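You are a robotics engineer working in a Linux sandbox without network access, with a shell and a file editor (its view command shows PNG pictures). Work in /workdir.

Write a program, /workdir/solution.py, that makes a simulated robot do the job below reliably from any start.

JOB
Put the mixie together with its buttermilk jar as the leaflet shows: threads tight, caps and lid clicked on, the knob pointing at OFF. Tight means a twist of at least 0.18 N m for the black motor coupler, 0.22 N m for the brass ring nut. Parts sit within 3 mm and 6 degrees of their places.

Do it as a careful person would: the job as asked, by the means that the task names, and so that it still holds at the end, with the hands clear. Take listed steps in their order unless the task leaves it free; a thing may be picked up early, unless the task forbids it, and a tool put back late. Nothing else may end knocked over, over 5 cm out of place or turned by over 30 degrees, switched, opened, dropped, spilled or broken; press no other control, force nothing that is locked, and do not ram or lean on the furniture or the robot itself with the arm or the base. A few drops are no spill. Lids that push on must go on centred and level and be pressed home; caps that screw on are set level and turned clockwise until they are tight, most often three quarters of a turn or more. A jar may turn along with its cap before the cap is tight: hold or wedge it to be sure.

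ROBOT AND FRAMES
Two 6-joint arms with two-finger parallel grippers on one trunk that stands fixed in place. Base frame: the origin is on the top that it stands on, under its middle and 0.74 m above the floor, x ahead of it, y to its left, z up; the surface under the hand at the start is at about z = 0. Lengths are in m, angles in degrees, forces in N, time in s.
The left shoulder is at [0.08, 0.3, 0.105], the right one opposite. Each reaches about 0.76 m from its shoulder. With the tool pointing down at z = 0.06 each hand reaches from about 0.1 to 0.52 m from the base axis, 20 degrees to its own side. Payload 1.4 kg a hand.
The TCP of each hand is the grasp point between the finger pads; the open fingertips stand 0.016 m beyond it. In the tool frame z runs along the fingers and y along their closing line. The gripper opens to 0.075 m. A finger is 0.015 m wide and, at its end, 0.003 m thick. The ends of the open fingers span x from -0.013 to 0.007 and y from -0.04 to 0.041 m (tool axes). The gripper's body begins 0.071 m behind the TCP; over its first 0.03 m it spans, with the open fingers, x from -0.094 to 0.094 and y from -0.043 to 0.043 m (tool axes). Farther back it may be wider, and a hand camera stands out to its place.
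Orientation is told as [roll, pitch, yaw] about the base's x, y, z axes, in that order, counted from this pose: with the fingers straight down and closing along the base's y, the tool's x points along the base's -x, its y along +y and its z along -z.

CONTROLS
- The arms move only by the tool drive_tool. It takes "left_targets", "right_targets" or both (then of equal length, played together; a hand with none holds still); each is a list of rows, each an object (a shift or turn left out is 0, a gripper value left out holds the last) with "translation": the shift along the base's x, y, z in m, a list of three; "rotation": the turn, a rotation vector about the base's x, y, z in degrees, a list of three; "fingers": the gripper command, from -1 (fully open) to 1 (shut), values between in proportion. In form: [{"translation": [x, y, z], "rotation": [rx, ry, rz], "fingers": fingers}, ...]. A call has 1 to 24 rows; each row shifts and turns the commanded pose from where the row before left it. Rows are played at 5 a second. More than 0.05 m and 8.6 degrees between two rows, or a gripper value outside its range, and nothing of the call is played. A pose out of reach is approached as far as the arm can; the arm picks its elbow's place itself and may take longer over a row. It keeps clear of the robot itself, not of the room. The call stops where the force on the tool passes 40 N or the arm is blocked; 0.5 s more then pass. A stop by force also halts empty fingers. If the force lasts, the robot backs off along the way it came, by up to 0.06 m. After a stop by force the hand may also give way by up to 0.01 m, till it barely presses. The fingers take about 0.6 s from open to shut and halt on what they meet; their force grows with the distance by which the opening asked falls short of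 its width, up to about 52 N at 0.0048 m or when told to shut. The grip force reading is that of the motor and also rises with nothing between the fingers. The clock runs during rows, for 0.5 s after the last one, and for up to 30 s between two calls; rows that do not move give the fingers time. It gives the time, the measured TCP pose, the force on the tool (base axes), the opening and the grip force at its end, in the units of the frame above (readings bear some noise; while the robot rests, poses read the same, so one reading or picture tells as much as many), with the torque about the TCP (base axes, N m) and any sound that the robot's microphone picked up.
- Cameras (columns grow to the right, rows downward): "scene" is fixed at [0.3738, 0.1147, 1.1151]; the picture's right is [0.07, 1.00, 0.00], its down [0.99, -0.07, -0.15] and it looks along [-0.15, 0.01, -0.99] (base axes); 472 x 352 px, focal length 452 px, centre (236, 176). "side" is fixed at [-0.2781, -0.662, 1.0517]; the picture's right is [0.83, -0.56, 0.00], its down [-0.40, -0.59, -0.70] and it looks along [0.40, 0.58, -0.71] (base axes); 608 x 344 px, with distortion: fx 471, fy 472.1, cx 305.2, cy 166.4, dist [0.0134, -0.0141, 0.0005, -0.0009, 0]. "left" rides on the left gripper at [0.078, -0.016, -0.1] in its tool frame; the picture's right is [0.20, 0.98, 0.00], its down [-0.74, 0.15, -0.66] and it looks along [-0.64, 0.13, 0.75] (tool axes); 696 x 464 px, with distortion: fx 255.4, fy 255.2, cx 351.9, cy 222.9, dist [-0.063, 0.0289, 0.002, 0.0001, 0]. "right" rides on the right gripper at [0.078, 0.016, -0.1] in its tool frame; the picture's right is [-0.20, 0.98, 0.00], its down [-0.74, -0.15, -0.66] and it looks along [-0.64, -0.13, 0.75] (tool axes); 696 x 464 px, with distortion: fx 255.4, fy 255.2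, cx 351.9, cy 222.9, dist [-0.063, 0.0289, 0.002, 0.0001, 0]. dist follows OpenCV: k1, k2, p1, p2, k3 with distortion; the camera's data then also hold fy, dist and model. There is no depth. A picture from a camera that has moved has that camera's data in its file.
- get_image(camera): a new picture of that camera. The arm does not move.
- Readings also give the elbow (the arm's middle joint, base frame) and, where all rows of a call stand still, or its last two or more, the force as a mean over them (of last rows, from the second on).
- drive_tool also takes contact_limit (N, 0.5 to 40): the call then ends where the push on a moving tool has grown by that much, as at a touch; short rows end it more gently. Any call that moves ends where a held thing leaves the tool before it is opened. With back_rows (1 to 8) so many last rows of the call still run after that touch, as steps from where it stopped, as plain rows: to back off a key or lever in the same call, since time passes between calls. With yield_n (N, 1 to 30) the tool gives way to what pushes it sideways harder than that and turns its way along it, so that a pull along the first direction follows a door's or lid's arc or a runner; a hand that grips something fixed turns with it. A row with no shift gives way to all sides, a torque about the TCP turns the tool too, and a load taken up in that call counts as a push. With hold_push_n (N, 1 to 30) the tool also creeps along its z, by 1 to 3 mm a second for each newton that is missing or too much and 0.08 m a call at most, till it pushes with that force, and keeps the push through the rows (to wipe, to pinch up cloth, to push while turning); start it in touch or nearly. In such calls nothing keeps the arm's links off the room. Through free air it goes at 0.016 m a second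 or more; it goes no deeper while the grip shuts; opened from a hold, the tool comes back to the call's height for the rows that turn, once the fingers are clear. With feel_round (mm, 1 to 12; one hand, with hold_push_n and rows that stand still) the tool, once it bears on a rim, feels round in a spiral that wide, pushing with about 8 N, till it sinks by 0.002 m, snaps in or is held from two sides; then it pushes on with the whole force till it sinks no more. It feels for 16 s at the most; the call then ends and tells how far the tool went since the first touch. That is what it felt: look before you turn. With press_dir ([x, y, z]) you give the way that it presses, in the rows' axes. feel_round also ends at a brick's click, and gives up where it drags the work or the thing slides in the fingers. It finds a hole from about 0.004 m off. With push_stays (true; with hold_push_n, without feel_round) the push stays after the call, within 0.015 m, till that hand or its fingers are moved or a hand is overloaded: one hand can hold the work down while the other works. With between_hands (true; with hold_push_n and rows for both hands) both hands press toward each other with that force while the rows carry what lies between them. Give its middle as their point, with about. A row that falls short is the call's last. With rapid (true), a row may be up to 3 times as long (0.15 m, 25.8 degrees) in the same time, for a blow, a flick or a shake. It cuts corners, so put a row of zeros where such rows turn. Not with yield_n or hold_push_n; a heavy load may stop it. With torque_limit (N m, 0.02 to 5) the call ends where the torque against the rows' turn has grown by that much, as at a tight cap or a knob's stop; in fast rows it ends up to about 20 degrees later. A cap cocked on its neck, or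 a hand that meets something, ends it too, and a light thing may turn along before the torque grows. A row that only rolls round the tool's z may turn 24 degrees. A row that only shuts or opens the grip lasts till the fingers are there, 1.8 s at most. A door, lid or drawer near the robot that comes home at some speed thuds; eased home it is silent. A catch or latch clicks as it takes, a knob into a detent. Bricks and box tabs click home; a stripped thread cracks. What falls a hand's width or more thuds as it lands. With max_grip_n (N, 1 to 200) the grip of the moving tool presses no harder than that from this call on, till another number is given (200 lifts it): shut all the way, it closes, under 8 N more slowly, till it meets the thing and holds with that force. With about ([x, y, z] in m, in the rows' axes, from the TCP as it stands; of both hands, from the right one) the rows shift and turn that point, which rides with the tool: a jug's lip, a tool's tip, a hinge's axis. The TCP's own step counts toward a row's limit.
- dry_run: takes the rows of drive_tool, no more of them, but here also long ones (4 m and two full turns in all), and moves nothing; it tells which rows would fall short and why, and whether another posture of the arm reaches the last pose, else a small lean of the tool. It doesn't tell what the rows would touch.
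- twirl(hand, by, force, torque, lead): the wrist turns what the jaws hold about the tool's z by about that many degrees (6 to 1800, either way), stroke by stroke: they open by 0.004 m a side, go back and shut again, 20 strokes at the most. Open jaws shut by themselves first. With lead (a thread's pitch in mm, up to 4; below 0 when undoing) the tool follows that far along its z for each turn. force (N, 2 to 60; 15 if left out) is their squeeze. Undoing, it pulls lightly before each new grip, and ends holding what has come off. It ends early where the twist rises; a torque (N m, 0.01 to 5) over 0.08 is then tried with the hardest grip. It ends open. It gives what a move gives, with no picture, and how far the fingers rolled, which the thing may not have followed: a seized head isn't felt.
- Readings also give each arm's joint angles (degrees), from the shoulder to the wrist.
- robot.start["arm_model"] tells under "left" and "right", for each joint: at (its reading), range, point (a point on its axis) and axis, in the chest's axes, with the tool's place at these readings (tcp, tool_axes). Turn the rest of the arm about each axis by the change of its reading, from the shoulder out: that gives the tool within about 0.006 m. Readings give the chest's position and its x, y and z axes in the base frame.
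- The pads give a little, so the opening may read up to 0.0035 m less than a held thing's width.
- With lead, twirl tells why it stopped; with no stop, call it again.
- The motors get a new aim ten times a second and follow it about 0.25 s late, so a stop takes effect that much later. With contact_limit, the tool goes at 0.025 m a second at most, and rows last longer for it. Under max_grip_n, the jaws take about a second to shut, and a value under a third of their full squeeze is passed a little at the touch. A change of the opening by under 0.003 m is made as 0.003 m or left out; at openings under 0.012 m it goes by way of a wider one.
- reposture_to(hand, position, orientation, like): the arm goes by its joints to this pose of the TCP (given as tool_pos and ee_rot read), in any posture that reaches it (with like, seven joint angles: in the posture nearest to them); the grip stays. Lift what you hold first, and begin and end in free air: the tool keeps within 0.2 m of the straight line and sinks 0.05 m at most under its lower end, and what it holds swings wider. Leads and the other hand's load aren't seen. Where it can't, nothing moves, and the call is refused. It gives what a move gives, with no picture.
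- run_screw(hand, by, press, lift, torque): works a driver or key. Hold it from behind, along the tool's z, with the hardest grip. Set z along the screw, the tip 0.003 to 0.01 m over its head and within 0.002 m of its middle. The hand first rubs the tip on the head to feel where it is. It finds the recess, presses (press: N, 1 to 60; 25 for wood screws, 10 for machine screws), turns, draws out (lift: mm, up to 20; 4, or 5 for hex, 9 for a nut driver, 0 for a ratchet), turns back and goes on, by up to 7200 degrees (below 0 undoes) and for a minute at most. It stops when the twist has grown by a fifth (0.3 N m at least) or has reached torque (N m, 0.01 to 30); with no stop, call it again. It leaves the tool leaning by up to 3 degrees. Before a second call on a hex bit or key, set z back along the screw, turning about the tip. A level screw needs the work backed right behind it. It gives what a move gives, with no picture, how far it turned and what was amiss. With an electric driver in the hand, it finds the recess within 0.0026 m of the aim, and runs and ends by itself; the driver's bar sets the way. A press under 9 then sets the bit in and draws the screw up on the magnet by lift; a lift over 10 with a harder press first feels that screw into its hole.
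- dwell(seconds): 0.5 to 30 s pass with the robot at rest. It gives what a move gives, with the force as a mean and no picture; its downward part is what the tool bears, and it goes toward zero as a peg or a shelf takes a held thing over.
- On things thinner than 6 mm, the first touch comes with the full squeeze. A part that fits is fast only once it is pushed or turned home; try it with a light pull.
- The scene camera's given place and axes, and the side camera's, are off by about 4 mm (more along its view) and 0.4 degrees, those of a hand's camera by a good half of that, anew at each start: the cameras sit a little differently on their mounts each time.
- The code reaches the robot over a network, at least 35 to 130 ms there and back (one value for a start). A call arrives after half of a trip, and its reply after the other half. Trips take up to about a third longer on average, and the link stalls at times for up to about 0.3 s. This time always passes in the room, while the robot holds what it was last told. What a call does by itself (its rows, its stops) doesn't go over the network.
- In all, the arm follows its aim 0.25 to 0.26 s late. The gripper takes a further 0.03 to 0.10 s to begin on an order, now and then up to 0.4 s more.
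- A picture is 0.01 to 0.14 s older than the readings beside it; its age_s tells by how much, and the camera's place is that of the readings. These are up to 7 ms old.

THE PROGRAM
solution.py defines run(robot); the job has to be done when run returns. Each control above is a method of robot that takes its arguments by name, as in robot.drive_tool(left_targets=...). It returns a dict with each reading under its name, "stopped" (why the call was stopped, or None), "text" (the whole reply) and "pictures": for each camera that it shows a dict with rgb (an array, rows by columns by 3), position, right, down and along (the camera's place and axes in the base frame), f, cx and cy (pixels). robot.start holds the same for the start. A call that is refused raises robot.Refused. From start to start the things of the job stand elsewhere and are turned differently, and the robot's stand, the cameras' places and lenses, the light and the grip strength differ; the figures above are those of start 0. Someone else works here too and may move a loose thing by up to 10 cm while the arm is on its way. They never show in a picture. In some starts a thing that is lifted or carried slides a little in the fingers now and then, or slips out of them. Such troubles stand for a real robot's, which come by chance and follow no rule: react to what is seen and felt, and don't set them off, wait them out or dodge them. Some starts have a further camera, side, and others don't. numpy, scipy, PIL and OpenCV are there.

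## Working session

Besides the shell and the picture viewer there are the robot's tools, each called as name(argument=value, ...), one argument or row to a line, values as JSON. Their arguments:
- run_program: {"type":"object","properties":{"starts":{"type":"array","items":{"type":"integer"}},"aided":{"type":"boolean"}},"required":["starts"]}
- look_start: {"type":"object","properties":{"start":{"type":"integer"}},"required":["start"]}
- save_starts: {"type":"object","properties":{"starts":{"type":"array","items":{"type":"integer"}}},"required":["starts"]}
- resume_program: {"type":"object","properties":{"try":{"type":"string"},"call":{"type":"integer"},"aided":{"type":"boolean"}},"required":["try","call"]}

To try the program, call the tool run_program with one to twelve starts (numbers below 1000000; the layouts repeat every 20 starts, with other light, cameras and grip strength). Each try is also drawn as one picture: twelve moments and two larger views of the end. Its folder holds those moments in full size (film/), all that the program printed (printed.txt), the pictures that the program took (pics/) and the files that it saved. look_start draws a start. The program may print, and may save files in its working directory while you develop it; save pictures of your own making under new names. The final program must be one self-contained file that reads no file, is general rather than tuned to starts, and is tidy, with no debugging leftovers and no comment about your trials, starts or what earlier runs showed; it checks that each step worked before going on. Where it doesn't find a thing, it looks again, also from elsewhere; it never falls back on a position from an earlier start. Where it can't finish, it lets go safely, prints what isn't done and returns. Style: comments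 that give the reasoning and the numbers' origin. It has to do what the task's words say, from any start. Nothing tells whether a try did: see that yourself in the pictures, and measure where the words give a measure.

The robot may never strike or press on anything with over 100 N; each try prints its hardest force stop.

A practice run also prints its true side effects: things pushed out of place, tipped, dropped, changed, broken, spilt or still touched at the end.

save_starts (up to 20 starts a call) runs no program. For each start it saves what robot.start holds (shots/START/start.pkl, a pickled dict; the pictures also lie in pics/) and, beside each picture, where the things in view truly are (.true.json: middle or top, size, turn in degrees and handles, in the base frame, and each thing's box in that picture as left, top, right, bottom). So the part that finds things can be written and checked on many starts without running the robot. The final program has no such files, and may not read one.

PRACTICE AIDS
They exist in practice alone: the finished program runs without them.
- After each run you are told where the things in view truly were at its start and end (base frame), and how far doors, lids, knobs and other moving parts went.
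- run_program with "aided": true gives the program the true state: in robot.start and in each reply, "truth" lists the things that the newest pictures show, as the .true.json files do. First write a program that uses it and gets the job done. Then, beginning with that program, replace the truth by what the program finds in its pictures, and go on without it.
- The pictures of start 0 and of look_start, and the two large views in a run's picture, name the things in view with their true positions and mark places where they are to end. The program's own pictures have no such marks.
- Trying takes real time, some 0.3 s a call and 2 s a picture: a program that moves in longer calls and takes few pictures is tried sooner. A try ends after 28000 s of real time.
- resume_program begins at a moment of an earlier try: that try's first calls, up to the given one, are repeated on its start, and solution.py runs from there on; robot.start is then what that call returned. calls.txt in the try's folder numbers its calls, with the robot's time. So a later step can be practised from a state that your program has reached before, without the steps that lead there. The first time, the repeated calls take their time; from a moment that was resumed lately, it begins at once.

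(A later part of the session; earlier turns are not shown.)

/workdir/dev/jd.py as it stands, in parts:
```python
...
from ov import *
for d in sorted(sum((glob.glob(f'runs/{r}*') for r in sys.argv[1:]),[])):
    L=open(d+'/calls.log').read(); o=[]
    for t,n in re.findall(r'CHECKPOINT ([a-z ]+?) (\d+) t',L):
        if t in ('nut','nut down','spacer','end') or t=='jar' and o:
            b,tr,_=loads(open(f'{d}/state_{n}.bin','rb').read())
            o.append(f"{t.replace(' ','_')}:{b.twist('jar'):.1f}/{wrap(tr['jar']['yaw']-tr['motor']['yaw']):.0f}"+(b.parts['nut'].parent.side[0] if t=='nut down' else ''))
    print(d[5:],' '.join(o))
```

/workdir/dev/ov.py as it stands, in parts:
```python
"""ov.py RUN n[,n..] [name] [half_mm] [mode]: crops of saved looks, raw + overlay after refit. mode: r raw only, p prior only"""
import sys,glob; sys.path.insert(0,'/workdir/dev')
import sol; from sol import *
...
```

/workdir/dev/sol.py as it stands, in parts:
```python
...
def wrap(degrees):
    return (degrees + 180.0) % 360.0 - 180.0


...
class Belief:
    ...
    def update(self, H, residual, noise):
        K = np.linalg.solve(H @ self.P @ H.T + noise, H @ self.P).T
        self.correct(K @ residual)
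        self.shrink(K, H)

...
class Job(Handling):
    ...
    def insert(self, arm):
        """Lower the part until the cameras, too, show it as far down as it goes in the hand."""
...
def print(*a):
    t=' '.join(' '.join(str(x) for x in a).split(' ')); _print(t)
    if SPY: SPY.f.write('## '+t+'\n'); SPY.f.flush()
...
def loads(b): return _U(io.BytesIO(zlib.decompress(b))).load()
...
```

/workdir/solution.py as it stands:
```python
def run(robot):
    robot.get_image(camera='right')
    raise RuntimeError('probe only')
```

```bash
cd /workdir; cat > /tmp/n2.py <<'EOF'
import sys,glob,re; sys.path.insert(0,'/workdir/dev')
from ov import *
for d in sorted(sum((glob.glob(f'runs/{r}*') for r in sys.argv[1:]),[])):
    L=open(d+'/calls.log').read(); o=[]
    for t,n in re.findall(r'CHECKPOINT ([a-z ]+?) (\d+) t',L):
        if t in ('coupler down','spindle','nut down','spacer','lid','end'):
            b,tr,_=loads(open(f'{d}/state_{n}.bin','rb').read())
            o.append(f"{t.replace(' ','_')}:"+(f"{wrap(tr['coupler']['yaw']-tr['motor']['yaw']):.0f}" if t[:2] in 'co' or t=='spindle' else f"{wrap(tr['nut']['yaw']-tr['foot']['yaw']):.0f}"))
    print(d[5:],' '.join(o))
EOF
python3 /tmp/n2.py 027 029 030; cat src/p4_arm.py | sed -n 60,217p
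```

```text
027_start102 coupler_down:56 spindle:45 nut_down:146 spacer:139 lid:140 end:140
027_start103 coupler_down:41 spindle:42 nut_down:126 spacer:118 lid:118 end:118
027_start105 coupler_down:49 spindle:50 nut_down:148 nut_down:127 nut_down:-18 spacer:125 lid:125 end:125
027_start106 coupler_down:39 spindle:38 nut_down:142 nut_down:-4 nut_down:-6 nut_down:-4 nut_down:-9 spacer:134 lid:134 end:134
027_start108 coupler_down:51 spindle:36 nut_down:175 nut_down:134 nut_down:-19 spacer:136 lid:137 end:137
027_start109 coupler_down:46 spindle:33 nut_down:123 spacer:115 lid:115 end:115
027_start110 coupler_down:39 spindle:24 nut_down:131 spacer:123 lid:124 end:123
027_start111 coupler_down:31 spindle:31 nut_down:142 spacer:133 lid:133 end:133
027_start112 coupler_down:44 spindle:44 nut_down:134 spacer:126 lid:126 end:127
027_start113 coupler_down:25 spindle:15 nut_down:100 nut_down:-34 spacer:91 lid:91 end:92
027_start114 coupler_down:32 spindle:17 nut_down:133 spacer:124 lid:125 end:124
027_start117 coupler_down:37 spindle:36 nut_down:140 spacer:132 lid:132 end:133
029_start120 coupler_down:45 spindle:47 nut_down:137 spacer:129 lid:129 end:129
029_start121 coupler_down:47 spindle:35 nut_down:138 spacer:130 lid:130 end:130
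029_start124 coupler_down:1 spindle:-12 nut_down:124 spacer:117 lid:117 end:117
029_start125 coupler_down:50 spindle:38 nut_down:148 spacer:140 lid:140 end:140
029_start126 coupler_down:38 spindle:38 nut_down:142 spacer:134 lid:134 end:134
029_start127 coupler_down:58 spindle:62 nut_down:145 spacer:138 lid:138 end:138
029_start128 coupler_down:50 spindle:37 nut_down:38 spacer:30 spacer:30 lid:31 end:30
029_start133 coupler_down:25 spindle:10 nut_down:101 spacer:93 lid:93 end:93
029_start135 coupler_down:47 spindle:49 nut_down:137 spacer:129 lid:130 end:130
029_start136 coupler_down:40 spindle:40 nut_down:134 spacer:126 lid:126 end:125
029_start138 coupler_down:42 spindle:31 nut_down:119 spacer:111 lid:111 end:111
029_start139 coupler_down:41 spindle:44 nut_down:132 spacer:125 lid:125 end:125
030_start133 coupler_down:22 spindle:9 nut_down:113 spacer:105 lid:106
030_start135 coupler_down:27 spindle:15 nut_down:139 spacer:131 lid:131 end:131
030_start142 coupler_down:57 spindle:44 nut_down:148 spacer:141 lid:140 end:141
030_start143 coupler_down:44 spindle:32 nut_down:121 spacer:112 lid:112 end:112
030_start145 coupler_down:50 spindle:50 nut_down:149 spacer:141 lid:141 end:142
030_start148 coupler_down:50 spindle:49 nut_down:157 spacer:150 lid:151 end:151
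030_start149 coupler_down:47 spindle:33 nut_down:124 spacer:115 lid:116
030_start150 coupler_down:28 spindle:26 spindle:26 spindle:26 nut_down:120 spacer:111 lid:112 end:112
030_start151 coupler_down:50 spindle:39 nut_down:134 spacer:127 lid:127 end:127
030_start152 coupler_down:42 spindle:30 nut_down:134 nut_down:-12 spacer:125 lid:126 lid:126 end:125
030_start154 coupler_down:30 spindle:15 nut_down:135 spacer:128 lid:127 end:127
030_start157 coupler_down:37 spindle:34 nut_down:140 spacer:127 lid:127 end:127
        return Pose(R @ DOWN, reply[self.side + '_tool_pos'])

    def take(self, reply):
        self.gap = reply[self.side + '_finger_gap']
        self.force = np.array(reply[self.side + '_wrist_force'])
        self.torque = np.array(reply[self.side + '_ft_torque'])
        for finger, s in zip(self.fingers, (1, -1)):
            finger.local = Pose(None, Y * s * self.gap / 2)
        self.arrive(self.tool_reading(reply), np.radians(reply[self.side + '_joint angles'])[self.used])

    def arrive(self, read, near):
        q = self.solve(read, near, lambda q: (self.nominal(q), self.twists(q)))
        fade = np.exp(-np.abs(q - self.q).sum() / np.radians(25) - 0.03)
        self.slack, self.q, self.read, self.cache = self.slack_at(q), q, read, None
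        i = np.arange(18, 24) + self.index.start
        self.errors[18:24] *= fade
        self.belief.P[i] *= fade
        self.belief.P[:, i] *= fade
        self.belief.P[i, i] += (1 - fade ** 2) * self.passing ** 2

    def rest(self, trust):
        """Where the command stands can't be read; on average it is where the empty tool comes to rest."""
        self.command = self.command.nudged(trust * self.read.minus(self.command))

    def slack_at(self, q):
        return np.clip(self.slack + 0.5 * (q - self.q), -PLAY, PLAY)

    def links(self, q):
        """Rigid motion (R, t) of each link away from its place in the arm model; q may be a batch."""
        R, t, out = np.broadcast_to(np.eye(3), q.shape[:-1] + (3, 3)), 0.0, []
        for j, (axis, point) in enumerate(zip(self.axes, self.points)):
            K, a = skew(axis), (q[..., j] - self.q0[j])[..., None, None]
            following = R @ (np.eye(3) + np.sin(a) * K + (1 - np.cos(a)) * (K @ K))
            R, t = following, t + (R - following) @ point
            out.append((R, t))
        return out

    def nominal(self, q):
        return Pose(*self.links(q)[-1]) @ self.tool0

    def joints(self, q):
        links = self.links(q)
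        return (np.array([R @ a for (R, _), a in zip(links, self.axes)]),
                np.array([R @ p + t for (R, t), p in zip(links, self.points)]),
                links[-1][0] @ self.tool0.p + links[-1][1], [np.eye(3)] + [R for R, _ in links[:-1]])

    def twists(self, q):
        axes, points, tcp, _ = self.joints(q)
        return np.c_[np.cross(axes, tcp - points), axes].T

    def model(self, q):
        """The true tool pose at these joint readings, and how it changes with the errors."""
        axes, p, tcp, seats = self.joints(q)
        twists = np.c_[np.cross(axes, tcp - p), axes].T
        # Rough masses (kg) beyond each joint; the sag figures were fitted with the same ones.
        mass = np.array([0, 1.5, 1.0, 0.45, 0.4, 0.78])
        middles = np.array([p[0], (p[1] + p[2]) / 2, (p[2] + p[3]) / 2, p[4], p[5], 0.65 * p[5] + 0.35 * tcp])
        torque = np.array([np.cross(mass[j:] @ (middles[j:] - p[j]), -9.81 * Z) @ axes[j] for j in range(6)])
        zero, sag, scale, passing = self.errors[:24].reshape(4, 6)
        seating = np.hstack([lever(R, point, tcp) for R, point in zip(seats, p)])
        bent = q + zero + (SAG + sag) * torque + scale * (q - self.q0) + passing - self.slack_at(q)
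        return (self.nominal(bent).nudged(seating @ self.errors[24:]),
                np.c_[twists, twists * torque, twists * (q - self.q0), twists, seating])

    def state(self):
        self.cache = self.cache or self.model(self.q)
        return self.cache

    def pose(self):
        return self.state()[0]

    def tip(self):
        return self.pose()(TIP)

    def jacobian(self, point):
        J = np.zeros((6, len(self.belief.P)))
        J[:, self.index] = lever(np.eye(3), self.pose().p, point) @ self.state()[1]
        return J

    def correct(self, d):
        self.errors, self.cache = self.errors + d, None

    @staticmethod
    def solve(target, q, model):
        for _ in range(40):
            pose, J = model(q)
            miss = target.minus(pose)
            if np.abs(miss).max() < 2e-5:
                break
            step = np.linalg.solve(J[:, :6].T @ J[:, :6] + 1e-6 * np.eye(6), J[:, :6].T @ miss)
            q = q + step / max(1.0, np.abs(step).max() / 0.4)
        return q

    def reach(self, target):
        """Joint readings that put the tool truly at `target`, or None."""
        q = np.radians([0, 15, 90, 60, 90, 0])
        q[0] = np.radians(self.bearing(target.p)) * self.axes[0, 2]
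        q = self.solve(target, q, lambda q: (self.nominal(q), self.twists(q)))
        if np.abs(target.minus(self.nominal(q))).max() > 1e-3 or self.beyond(q) > 0.1:
            return None
        q = self.solve(target, q, self.model)
        return q if self.beyond(q) <= 0 else None

    def lean_to(self, target):
        """Joint readings for `target`, leaning the tool outward about its tip as far as is needed."""
        axis = turn(Z, self.bearing(target.p))[:, 1]
        for extra in range(0, 45, 2):
            q = self.reach(target.turned(turn(axis, -extra), target(TIP)))
            if q is not None:
                return q
        raise Failed(f'a pose is out of the {self.side} arm\'s reach')

    def aim(self, target, force=(0, 0, 0), point=TIP):
        """The command that puts the tool truly at `target` while that point of it exerts this force."""
        q = self.solve(target.nudged(self.trim), self.q, self.model)
        if self.beyond(q) > max(self.beyond(self.q), 0) + np.radians(5):
            raise Failed(f'a pose is out of the {self.side} arm\'s reach')
        twists, limits = self.twists(q), (self.limits + np.radians([-1.2, 1.2])).T
        limits[0, ELBOW] = min(limits[0, ELBOW], self.q[ELBOW])
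        lag = (twists[:3] - skew(target.R @ point) @ twists[3:]).T / STIFFNESS[:, None]
        wanted = np.clip(q, *limits) + lag @ force
        # What the wrist can't give at the end of its range is made up by slanting the force outward.
        level = lag[WRIST] * [1, 1, 0]
        wanted += lag @ level * (np.clip(wanted, *limits) - wanted)[WRIST] / (level @ level)
        return self.nominal(np.clip(wanted, *limits))

    def strength(self, q):
        """The hardest downward push (N) of the fingertips that slants by no more than 1 in 5."""
        way = self.twists(q)[:3, WRIST]
        spare = STIFFNESS[WRIST] * (self.limits[WRIST, 1] + np.radians(1.2) - q[WRIST])
        return spare / max(-way[2] - 0.2 * np.hypot(*way[:2]), 1e-3)

    def beyond(self, q):
        return np.maximum(self.limits[:, 0] - q, q - self.limits[:, 1]).max(-1)

    def bearing(self, point):
        return heading(point - self.points[0])

    def balls(self, q, gap=None, load=True):
        """Middles (for a batch of q) and radii of balls that cover the arm and what it holds."""
        half, eye = (self.gap if gap is None else gap) / 2 / MM, self.mount.p / MM + [10, 0, -10]
        hand = [(-44, 0, -110, 36), (-44, 0, -155, 36), (*eye, 20), (45, eye[1] / 2, -112, 14)]
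        for s in (1, -1):
            hand += [(-78, s * 28, -77, 22), (-10, s * 28, -77, 22)]
            hand += [(x, s * (half + y), z, r) for x, y, z, r in (
                (1, 0, 10, 6), (-5, 0, -2, 10), (-10, 2, -20, 15), (-4, 10, -52, 15), (-38, 8, -38, 15),
                (-75, 10, -64, 16))]
        hand = np.array(hand) * MM
        if self.held and load:
            radius, height = size_of(self.held.name)
            rim = np.vstack([ring_of(max(radius - 0.01, 0), z, 6) for z in (0.005, height - 0.005)]
                            + [offset.p for _, offset in self.held.shapes[2:]])
            hand = np.vstack([hand, np.c_[self.held.local(rim), np.full(len(rim), 0.011)]])
        links, p = self.links(q), self.points
        groups = [(1, [(p[1] + p[2]) / 2, p[2]], [0.045, 0.055]), (2, np.linspace(p[2], p[3], 5)[1:], [0.042] * 4),
                  (3, [p[4]], [0.042]), (4, [p[5]], [0.038]), (5, self.tool0(hand[:, :3]), hand[:, 3])]
        middles = [np.array(c) @ np.swapaxes(links[j][0], -1, -2) + links[j][1][..., None, :] for j, c, _ in groups]
        return np.concatenate(middles, -2), np.hstack([r for _, _, r in groups])
```

```bash
cd /workdir; for r in 029_start120 029_start121 029_start127 029_start133; do echo == $r; awk '/CHECKPOINT coupler over/{p=1} /CHECKPOINT spindle/{p=0} p' runs/$r/calls.log | grep -E "^#  (stroke|tighten|look|lower|CHECK)|heard" | sed -E 's/^#  look ([0-9]+).* TRUE/L\1/; s/.*heard/heard/; s/ +/ /g; s/^# //' | tr '\n' ';' | cut -c1-2600; echo; done
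```

```text
== 029_start120
CHECKPOINT coupler over 86 t 141.3 real 224;lower [ 0.2 -0.1 4.1] 0 1;lower [ 0.3 -0.1 3.9] 0 3;L91 [362. 92. 112.] top 131 tilt 0 yaw 47.0;CHECKPOINT coupler down 91 t 146.9 real 235;stroke 0 [0.5 1.7 1. ] False;L96 [362. 92. 112.] top 131 tilt 0 yaw -7.0;stroke 1 [0. 0.7 0.9] False;L102 [362. 92. 112.] top 131 tilt 0 yaw -118.0;stroke 1 [-1.8 -0.3 0.5] False;L108 [362. 92. 111.] top 130 tilt 0 yaw 132.0;stroke 1 [0. 1.2 1.1] False;L116 [362. 92. 111.] top 130 tilt 0 yaw 19.0;stroke 1 [-0.2 0.2 1.2] False;L122 [362. 92. 111.] top 130 tilt 0 yaw -92.0;stroke 1 [-0.4 -0.2 0.6] False;L129 [362. 92. 110.] top 129 tilt 0 yaw 157.0;stroke 1 [-0.1 0.5 0.1] False;L135 [362. 92. 110.] top 129 tilt 0 yaw 46.0;stroke 1 [-0.8 0.7 -0.1] False;L142 [362. 92. 110.] top 129 tilt 0 yaw -65.0;stroke 1 [-1.5 -0.1 0.8] False;L148 [362. 92. 109.] top 128 tilt 0 yaw -175.0;stroke 1 [-0.7 3.1 0.5] False;L154 [362. 92. 109.] top 128 tilt 0 yaw 74.0;stroke 1 [0.1 2.5 0.7] False;L160 [362. 92. 109.] top 128 tilt 0 yaw -37.0;stroke 1 [0.2 2.2 0.8] False;L166 [362. 92. 108.] top 127 tilt 0 yaw -148.0;stroke 1 [-0.9 -1.4 0.6] False;L172 [362. 92. 108.] top 127 tilt 0 yaw 103.0;stroke 64 [1. 0.5 0.2] True;tighten [-2.2 3.8 2.4] 1.7;tighten [ 1.9 -3.1 5. ] 2.8;L181 [362. 92. 108.] top 127 tilt 0 yaw 52.0;stroke 106 [ 3.7 0.7 -1.4] True;tighten [1.6 0.6 1.3] 1.8;tighten [-2.4 -0.7 1.8] 3.3;tighten [-1.1 -0.9 3.8] 4.0;tighten [-0.3 0.7 4.6] 4.4;L191 [362. 92. 108.] top 127 tilt 0 yaw 49.0;

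== 029_start121
CHECKPOINT coupler over 103 t 166.8 real 258;lower [ 0.2 -0.2 4.3] 0 1;lower [ 0.4 -0.1 4. ] 0 3;lower [-0.2 -0.6 3.7] 4 7;lower [ 0. -0.2 3.7] 4 6;L112 [331. 123. 112.] top 131 tilt 0 yaw 50.0;CHECKPOINT coupler down 112 t 181.7 real 283;stroke 1 [-0.3 -3. 0.7] False;L119 [331. 123. 112.] top 131 tilt 0 yaw -4.0;stroke 1 [-0.8 2.3 -0.1] False;L125 [331. 123. 112.] top 131 tilt 0 yaw -115.0;stroke 1 [-1.8 2.6 -0.3] False;L131 [331. 123. 111.] top 130 tilt 0 yaw 135.0;stroke 1 [0.3 1.3 1. ] False;L137 [331. 123. 111.] top 130 tilt 0 yaw 23.0;stroke 1 [-0.8 -0.4 1.1] False;L143 [331. 123. 111.] top 130 tilt 0 yaw -87.0;stroke 1 [-0.2 3.5 0.7] False;L151 [331. 123. 110.] top 129 tilt 0 yaw 161.0;stroke 1 [-1.6 2.7 1.3] False;L158 [331. 123. 110.] top 129 tilt 0 yaw 50.0;stroke 1 [1.4 0.4 1.2] False;L164 [331. 123. 110.] top 129 tilt 0 yaw -61.0;stroke 1 [-0.6 1.7 0.8] False;L170 [331. 123. 109.] top 128 tilt 0 yaw -171.0;stroke 1 [-1.4 -2.6 0.8] False;L176 [331. 123. 109.] top 128 tilt 0 yaw 78.0;stroke 1 [0.6 1.5 0.6] False;L182 [331. 123. 109.] top 128 tilt 0 yaw -33.0;stroke 1 [ 0.6 -0.9 1.1] False;L188 [331. 123. 108.] top 127 tilt 0 yaw -144.0;stroke 1 [-1.4 3.6 0.7] False;L194 [331. 123. 108.] top 127 tilt 0 yaw 105.0;stroke 48 [-1.4 2.6 -0.2] True;tighten [-2. 2.1 1.7] 1.6;tighten [ 1.3 -1. 3.1] 3.3;tighten [ 1.6 -2.9 5.5] 3.9;L204 [331. 123. 108.] top 127 tilt 0 yaw 40.0;stroke 111 [-0.9 -0.6 -0.7] True;tighten [ 1.8 -0.2 2.3] 1.7;tighten [ 1.9 -0.6 4.7] 2.9;L212 [331. 123. 108.] top 127 tilt 0 yaw 38.0;

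== 029_start127
CHECKPOINT coupler over 124 t 204.2 real 290;lower [0. 0.1 4.4] 0 2;lower [-0. -0.2 3.9] 0 5;L129 [329. 106. 112.] top 131 tilt 0 yaw 48.0;CHECKPOINT coupler down 129 t 209.8 real 299;stroke 1 [1.2 1.4 0.9] False;L135 [329. 106. 112.] top 131 tilt 0 yaw -7.0;stroke 1 [0. 1.5 0.6] False;L141 [329. 106. 112.] top 131 tilt 0 yaw -118.0;stroke 1 [-0.7 0.2 1. ] False;L147 [329. 106. 111.] top 130 tilt 0 yaw 132.0;stroke 1 [-0.6 -0.3 0.6] False;L155 [329. 106. 111.] top 130 tilt 0 yaw 20.0;stroke 1 [0.2 3.1 0.9] False;L164 [329. 106. 111.] top 130 tilt 0 yaw -91.0;stroke 1 [1.7 0. 1.3] False;L171 [329. 106. 110.] top 129 tilt 0 yaw 160.0;stroke 1 [-0.4 1.8 0.7] False;L177 [329. 106. 110.] top 129 tilt 0 yaw 49.0;stroke 1 [1. 1.5 1.2] False;L183 [329. 106. 110.] top 129 tilt 0 yaw -62.0;stroke 1 [ 0.8 -1.9 1.1] False;L189 [329. 106. 109.] top 128 tilt 0 yaw -173.0;stroke 1 [1.3 2.8 0.7] False;L195 [329. 106. 109.] top 128 tilt 0 yaw 76.0;stroke 1 [1.7 2.4 0.9] False;L201 [329. 106. 109.] top 128 tilt 0 yaw -35.0;stroke 1 [-0.5 2.8 0.2] False;L209 [329. 106. 108.] top 127 tilt 0 yaw -146.0;stroke 1 [-1. 0.3 0.6] False;L215 [329. 106. 108.] top 127 tilt 0 yaw 103.0;stroke 64 [-1. 1.8 -0.4] True;tighten [-1. 1. 1.6] 1.7;tighten [ 2.2 -0.1 3.9] 3.0;tighten [-2.4 2.4 5.5] 3.4;L226 [329. 106. 108.] top 127 tilt 0 yaw 52.0;stroke 105 [ 3.6 0.9 -1.8] True;tighten [-0.8 -0.5 0.8] 1.8;tighten [3. 1.2 5.3] 3.5;L234 [329. 106. 108.] top 127 tilt 0 yaw 52.0;

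== 029_start133
CHECKPOINT coupler over 108 t 176.7 real 253;lower [ 0.2 -0. 3.8] 0 2;L112 [357. 96. 112.] top 131 tilt 0 yaw 28.0;CHECKPOINT coupler down 112 t 180.8 real 260;stroke 1 [-0.4 0.2 1. ] False;L117 [357. 96. 112.] top 131 tilt 0 yaw -27.0;stroke 1 [-0.7 -0.5 1. ] False;L126 [357. 96. 112.] top 131 tilt 0 yaw -137.0;stroke 1 [-0.2 0.1 1.3] False;L133 [357. 96. 111.] top 130 tilt 0 yaw 111.0;stroke 1 [-0.8 0.2 0.8] False;L139 [357. 96. 111.] top 130 tilt 0 yaw 0.0;stroke 1 [-1.6 -0.6 0.8] False;L145 [357. 96. 111.] top 130 tilt 0 yaw -110.0;stroke 1 [-0.7 1.5 0.9] False;L151 [357. 96. 110.] top 129 tilt 0 yaw 140.0;stroke 1 [-1.4 1.4 1.3] False;L157 [357. 96. 110.] top 129 tilt 0 yaw 29.0;stroke 1 [-1.5 0.6 0.7] False;L163 [357. 96. 110.] top 129 tilt 0 yaw -81.0;stroke 1 [0.1 0.4 0.1] False;L171 [357. 96. 109.] top 128 tilt 0 yaw 168.0;stroke 1 [-1.3 1.4 0.9] False;L178 [357. 96. 109.] top 128 tilt 0 yaw 57.0;stroke 1 [-1.4 0.5 1.1] False;L185 [357. 96. 109.] top 128 tilt 0 yaw -54.0;stroke 1 [-0.4 -0.2 0.9] False;L191 [357. 96. 108.] top 127 tilt 0 yaw -164.0;stroke 2 [-1.7 1.5 1.3] False;L197 [357. 96. 108.] top 127 tilt 0 yaw 85.0;stroke 39 [-0.4 1.4 -0.5] True;tighten [-1.7 0.4 0.9] 1.7;tighten [ 2.5 -2.3 2.7] 3.0;tighten [-2.7 1. 4.2] 3.4;tighten [-1.4 3. 2.8] 3.7;tighten [ 2.7 -3. 4.2] 3.8;tighten [ 1.8 -2.2 4.3] 4.3;tighten [ 1.8 -1.4 4.9] 4.4;L211 [357. 96. 108.] top 127 tilt 0 yaw 14.0;stroke 110 [ 3. 1.3 -0.9] True;tighten [-1.9 -0.8 2.1] 1.8;tighten [1.5 0.8 4. ] 3.6;tighten [2.5 1.7 5.1] 4.1;L220 [357. 96. 108.] top 127 tilt 0 yaw 13.0;
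```

```bash
cd /workdir && grep -E "^21[4-8] " runs/029_start127/calls.log | cut -c1-260; grep -E "^19[3-7] " runs/029_start121/calls.log | cut -c1-260; sed -n 214,218p runs/029_start127/calls.txt; sed -n 193,197p runs/029_start121/calls.txt; cat > dev/probe_tw.py <<'EOF'
import numpy as np
from scipy.spatial.transform import Rotation as Ro
def run(robot):
    s=robot.start; h=min(('left','right'),key=lambda h:s[h+'_finger_gap']); last=[s]
    def tr():
        o=robot.get_image(camera=h); T={t['name'][-4:]:t for t in o['truth']}
        if 'ield' not in T: T.update({t['name'][-4:]:t for t in robot.get_image(camera='left' if h=='right' else 'right')['truth']})
        return T['pler']['yaw'], T.get('ield',{}).get('yaw'), T['otor']['yaw']
    def go(d,n=1):
        R=Ro.from_euler('xyz',last[0][h+'_ee_rot'],degrees=True).as_matrix()
        o=robot.drive_tool(**{h+'_targets':[{'rotation':[0,0,d/n]}]*n},about=(R@[0,0,-.015]).tolist(),max_grip_n=50); last[0]=o
        ts=[o[h+'_ft_torque'][2]]+[robot.dwell(seconds=.5)[h+'_ft_torque'][2] for _ in range(2)]
        print(d,o[h+'_ee_rot'][2],ts,tr(),o['text'].partition('heard')[2][:20]); return np.mean(ts)
    print(h,s[h+'_ee_rot'],tr())
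    go(-30,6)
    for k in range(20):
        if go(-2.5)>.66: break
    for k in range(14): go(2.5)
EOF
cp dev/probe_tw.py solution.py
```

```text
214 image left
215 image right
216 t381.9 drive l n4 [0. 0. 0.] [0. 0. 0.] {'max_grip_n': 25} [1.0] -> [330.8 100. 133.2] [-1.8 -10.5 22.2] F[-1.1 -0.6 -0.1] T[0.15 0.04 0.02] g30.9/22.3
217 t384.6 drive l n14 [-5.2 2.4 -6.2] [4.1 1.6 -112.1] {'torque_limit': 0.25} -> [329.1 99.1 133.1] [0.0 -10.9 -26.6] F[1.9 0.7 1.0] T[-0.1 0.18 -0.04] g31.1/22.8 stopped in row 7 (left hand): the torque grew by the amount asked; the commanded pose is now the
218 t385.4 drive l n1 [-1.7 0.3 -5.3] [1.2 0.6 -2.] {'max_grip_n': 48} -> [328.9 98.9 132.6] [0.2 -10.8 -26.9] F[1.1 0.1 4.5] T[-0.1 0.1 0.16] g30.8/45.7
193 image left
194 image right
195 t351.9 drive l n4 [0. 0. 0.] [0. 0. 0.] {'max_grip_n': 25} [1.0] -> [330.7 115. 133.6] [-2.6 -10.7 22.5] F[-1.5 1.0 -0.1] T[-0.12 -0.12 0.06] g31.2/25.0
196 t354.6 drive l n15 [-3.6 -0.3 -5.5] [5.1 0.3 -112.] {'torque_limit': 0.25} -> [329.4 113.7 133.9] [1.0 -11.8 -42.1] F[2.1 0.2 -0.3] T[-0.14 0.26 -0.02] g31.2/24.8 stopped in row 10 (left hand): the torque grew by the amount asked; the commanded pose is now
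197 t355.4 drive l n1 [-1.5 -0.3 -3.8] [1.4 1.1 -1.8] {'max_grip_n': 48} -> [329.4 113.6 133.1] [1.0 -10.9 -42.4] F[-1.3 1.5 0.6] T[-0.2 0.21 0.17] g30.8/49.8
214 379.4 s get_image
215 379.5 s get_image
216 381.9 s drive_tool
217 384.6 s drive_tool
218 385.4 s drive_tool
193 349.7 s get_image
194 349.8 s get_image
195 351.9 s drive_tool
196 354.6 s drive_tool
197 355.4 s drive_tool
```

resume_program(
  try="029_start127",
  call=216,
  aided=true,
)

```text
start 127: the program ran to its end; ended at 470 s after 117 calls; force stops 0; side effects: mx coupler is still touched; picture: runs/034_start127/film.png
truly, at the start (base frame, m): mixie motor middle [0.3, 0.111, 0.059], turned -100.0 degrees; grey drip shield middle [0.229, -0.061, 0.008], turned -90.0 degrees; jar spindle middle [0.228, -0.221, 0.042], turned -90.0 degrees; black jar foot middle [0.24, 0.521, 0.037], turned -101.0 degrees; red seal middle [0.19, 0.352, 0.015], turned -101.0 degrees; steel mixie jar middle [0.398, 0.459, 0.038], turned -101.0 degrees; orange spacer middle [0.278, 0.335, 0.016], turned -101.0 degrees; wavy whipper middle [0.319, -0.156, 0.01], turned -90.0 degrees; black motor coupler middle [0.229, -0.141, 0.014], turned -90.0 degrees; brass ring nut middle [0.319, -0.066, 0.01], turned -90.0 degrees; blue spindle cap middle [0.318, -0.246, 0.013], turned -90.0 degrees; white jar lid middle [0.429, -0.107, 0.018], turned -90.0 degrees; red lid stopper middle [0.433, -0.257, 0.015], turned -90.0 degrees; speed knob middle [0.372, 0.317, 0.013], turned -101.0 degrees; dark green tray middle [0.344, -0.167, 0.007], turned -90.0 degrees; teal tray middle [0.317, 0.43, 0.011], turned -101.0 degrees
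truly, at the end (base frame, m): mixie motor middle [0.3, 0.111, 0.059], turned -100.0 degrees; grey drip shield middle [0.329, 0.106, 0.104], turned -60.0 degrees; jar spindle middle [0.228, -0.221, 0.042], turned -90.0 degrees; black jar foot middle [0.24, 0.521, 0.037], turned -101.0 degrees; red seal middle [0.19, 0.352, 0.015], turned -101.0 degrees; steel mixie jar middle [0.398, 0.459, 0.038], turned -101.0 degrees; orange spacer middle [0.278, 0.335, 0.016], turned -101.0 degrees; wavy whipper middle [0.319, -0.156, 0.01], turned -90.0 degrees; black motor coupler middle [0.329, 0.106, 0.118], turned -29.0 degrees; brass ring nut middle [0.319, -0.066, 0.01], turned -90.0 degrees; blue spindle cap middle [0.318, -0.246, 0.013], turned -90.0 degrees; white jar lid middle [0.429, -0.107, 0.018], turned -90.0 degrees; red lid stopper middle [0.433, -0.257, 0.015], turned -90.0 degrees; speed knob middle [0.372, 0.317, 0.013], turned -101.0 degrees; dark green tray middle [0.344, -0.167, 0.007], turned -90.0 degrees; mixie leaflet middle [0.63, 0.12, 0.133], turned -91.0 degrees
left [-1.8, -10.5, 22.2] (13.0, -60.0, -100.0)
-30 -7.3 [0.1, 0.06, 0.07] (-17.0, -60.0, -100.0) 
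-2.5 -9.6 [0.13, 0.07, 0.07] (-19.0, -60.0, -100.0) 
-2.5 -12.1 [0.1, 0.1, 0.14] (-22.0, -60.0, -100.0) 
-2.5 -14.4 [0.11, 0.12, 0.09] (-24.0, -60.0, -100.0) 
-2.5 -16.9 [0.19, 0.13, 0.14] (-27.0, -60.0, -100.0) 
-2.5 -19.1 [0.12, 0.16, 0.15] (-29.0, -60.0, -100.0) 
-2.5 -21.1 [0.24, 0.21, 0.2] (-31.0, -60.0, -100.0) 
-2.5 -23.3 [0.29, 0.23, 0.24] (-33.0, -60.0, -100.0) 
-2.5 -25.5 [0.33, 0.3, 0.29] (-35.0, -60.0, -100.0) 
-2.5 -27.5 [0.41, 0.35, 0.37] (-37.0, -60.0, -100.0) 
-2.5 -29.7 [0.47, 0.42, 0.41] (-39.0, -60.0, -100.0) 
-2.5 -32.0 [0.48, 0.47, 0.48] (-41.0, -60.0, -100.0) 
-2.5 -33.9 [0.59, 0.55, 0.51] (-43.0, -60.0, -100.0) 
-2.5 -35.9 [0.57, 0.58, 0.55] (-45.0, -60.0, -100.0) 
-2.5 -38.3 [0.81, 0.66, 0.62] (-47.0, -60.0, -100.0) 
2.5 -38.5 [0.24, 0.23, 0.2] (-47.0, -60.0, -100.0) 
2.5 -38.4 [-0.04, -0.09, -0.04] (-47.0, -60.0, -100.0) 
2.5 -37.9 [-0.26, -0.31, -0.33] (-47.0, -60.0, -100.0) 
2.5 -35.2 [-0.34, -0.28, -0.3] (-47.0, -60.0, -100.0) 
2.5 -32.7 [-0.23, -0.22, -0.21] (-47.0, -60.0, -100.0) 
2.5 -31.3 [-0.52, -0.48, -0.43] (-47.0, -60.0, -100.0) 
2.5 -28.6 [-0.4, -0.4, -0.41] (-46.0, -60.0, -100.0) 
2.5 -26.9 [-0.51, -0.49, -0.48] (-46.0, -60.0, -100.0) 
2.5 -24.3 [-0.55, -0.54, -0.54] (-44.0, -60.0, -100.0) 
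2.5 -21.5 [-0.51, -0.47, -0.46] (-41.0, -60.0, -100.0) 
2.5 -18.5 [-0.39, -0.44, -0.39] (-38.0, -59.0, -100.0) 
2.5 -15.6 [-0.39, -0.34, -0.36] (-36.0, -59.0, -100.0) 
2.5 -12.5 [-0.24, -0.27, -0.24] (-33.0, -59.0, -100.0) 
2.5 -9.4 [-0.19, -0.2, -0.16] (-29.0, -60.0, -100.0)
```

resume_program(
  try="029_start121",
  call=195,
  aided=true,
)

```text
start 121: the program ran to its end; ended at 458 s after 137 calls; force stops 0; side effects: mx coupler is still touched; picture: runs/035_start121/film.png
truly, at the start (base frame, m): mixie motor middle [0.301, 0.121, 0.059], turned -87.0 degrees; grey drip shield middle [0.226, -0.063, 0.008], turned -91.0 degrees; jar spindle middle [0.224, -0.223, 0.042], turned -91.0 degrees; black jar foot middle [0.257, 0.502, 0.037], turned -95.0 degrees; red seal middle [0.224, 0.33, 0.015], turned -95.0 degrees; steel mixie jar middle [0.421, 0.455, 0.038], turned -95.0 degrees; orange spacer middle [0.313, 0.321, 0.016], turned -95.0 degrees; wavy whipper middle [0.315, -0.159, 0.01], turned -91.0 degrees; black motor coupler middle [0.225, -0.143, 0.014], turned -91.0 degrees; brass ring nut middle [0.316, -0.069, 0.01], turned -91.0 degrees; blue spindle cap middle [0.314, -0.249, 0.013], turned -91.0 degrees; white jar lid middle [0.426, -0.111, 0.018], turned -91.0 degrees; red lid stopper middle [0.428, -0.261, 0.015], turned -91.0 degrees; speed knob middle [0.408, 0.312, 0.013], turned -95.0 degrees; teal tray middle [0.342, 0.419, 0.011], turned -95.0 degrees; dark green tray middle [0.34, -0.17, 0.007], turned -91.0 degrees
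truly, at the end (base frame, m): mixie motor middle [0.301, 0.121, 0.059], turned -87.0 degrees; grey drip shield middle [0.331, 0.122, 0.104], turned -58.0 degrees; jar spindle middle [0.224, -0.223, 0.042], turned -91.0 degrees; black jar foot middle [0.257, 0.502, 0.037], turned -95.0 degrees; red seal middle [0.224, 0.33, 0.015], turned -95.0 degrees; steel mixie jar middle [0.421, 0.455, 0.038], turned -95.0 degrees; orange spacer middle [0.313, 0.321, 0.016], turned -95.0 degrees; wavy whipper middle [0.315, -0.159, 0.01], turned -91.0 degrees; black motor coupler middle [0.331, 0.123, 0.117], turned -41.0 degrees; brass ring nut middle [0.316, -0.069, 0.01], turned -91.0 degrees; blue spindle cap middle [0.314, -0.249, 0.013], turned -91.0 degrees; white jar lid middle [0.426, -0.111, 0.018], turned -91.0 degrees; red lid stopper middle [0.428, -0.261, 0.015], turned -91.0 degrees; speed knob middle [0.408, 0.312, 0.013], turned -95.0 degrees; dark green tray middle [0.34, -0.17, 0.007], turned -91.0 degrees; mixie leaflet middle [0.643, 0.092, 0.133], turned -91.0 degrees
left [-2.6, -10.7, 22.5] (15.0, -58.0, -87.0)
-30 -7.2 [0.1, 0.09, 0.07] (-14.0, -58.0, -87.0) 
-2.5 -9.7 [0.09, 0.1, 0.1] (-17.0, -58.0, -87.0) 
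-2.5 -11.8 [0.09, 0.07, 0.08] (-19.0, -58.0, -87.0) 
-2.5 -14.5 [0.06, 0.06, 0.07] (-22.0, -58.0, -87.0) 
-2.5 -17.3 [0.18, 0.11, 0.07] (-25.0, -58.0, -87.0) 
-2.5 -19.3 [0.1, 0.09, 0.1] (-27.0, -58.0, -87.0) 
-2.5 -21.6 [0.1, 0.1, 0.1] (-29.0, -58.0, -87.0) 
-2.5 -24.2 [0.16, 0.13, 0.12] (-32.0, -58.0, -87.0) 
-2.5 -26.6 [0.17, 0.14, 0.14] (-34.0, -58.0, -87.0) 
-2.5 -28.9 [0.14, 0.14, 0.11] (-36.0, -58.0, -87.0) 
-2.5 -31.2 [0.2, 0.16, 0.18] (-39.0, -58.0, -87.0) 
-2.5 -33.6 [0.26, 0.21, 0.22] (-41.0, -58.0, -87.0) 
-2.5 -35.8 [0.28, 0.27, 0.23] (-43.0, -58.0, -87.0) 
-2.5 -38.0 [0.43, 0.33, 0.29] (-45.0, -58.0, -87.0) 
-2.5 -40.0 [0.34, 0.37, 0.34] (-47.0, -58.0, -87.0) 
-2.5 -42.3 [0.42, 0.43, 0.37] (-49.0, -58.0, -87.0) 
-2.5 -44.3 [0.5, 0.46, 0.47] (-51.0, -58.0, -87.0) 
-2.5 -46.6 [0.68, 0.57, 0.57] (-53.0, -58.0, -87.0) 
-2.5 -48.8 [0.6, 0.59, 0.56] (-56.0, -58.0, -87.0) 
-2.5 -50.7 [0.75, 0.63, 0.67] (-57.0, -58.0, -87.0) 
2.5 -50.9 [0.26, 0.29, 0.27] (-57.0, -58.0, -87.0) 
2.5 -50.7 [-0.06, -0.07, 0.0] (-57.0, -58.0, -87.0) 
2.5 -50.2 [-0.37, -0.28, -0.28] (-57.0, -58.0, -87.0) 
2.5 -48.0 [-0.32, -0.34, -0.3] (-57.0, -58.0, -87.0) 
2.5 -45.5 [-0.37, -0.31, -0.36] (-57.0, -58.0, -87.0) 
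2.5 -42.7 [-0.27, -0.22, -0.21] (-57.0, -58.0, -87.0) 
2.5 -40.8 [-0.46, -0.36, -0.33] (-57.0, -58.0, -87.0) 
2.5 -39.1 [-0.57, -0.51, -0.47] (-57.0, -58.0, -87.0) 
2.5 -37.0 [-0.52, -0.55, -0.52] (-55.0, -58.0, -87.0) 
2.5 -34.3 [-0.49, -0.48, -0.49] (-52.0, -58.0, -87.0) 
2.5 -31.2 [-0.43, -0.41, -0.36] (-49.0, -58.0, -87.0) 
2.5 -28.0 [-0.35, -0.32, -0.34] (-46.0, -58.0, -87.0) 
2.5 -25.2 [-0.29, -0.29, -0.25] (-43.0, -58.0, -87.0) 
2.5 -22.3 [-0.15, -0.21, -0.2] (-41.0, -58.0, -87.0)
```

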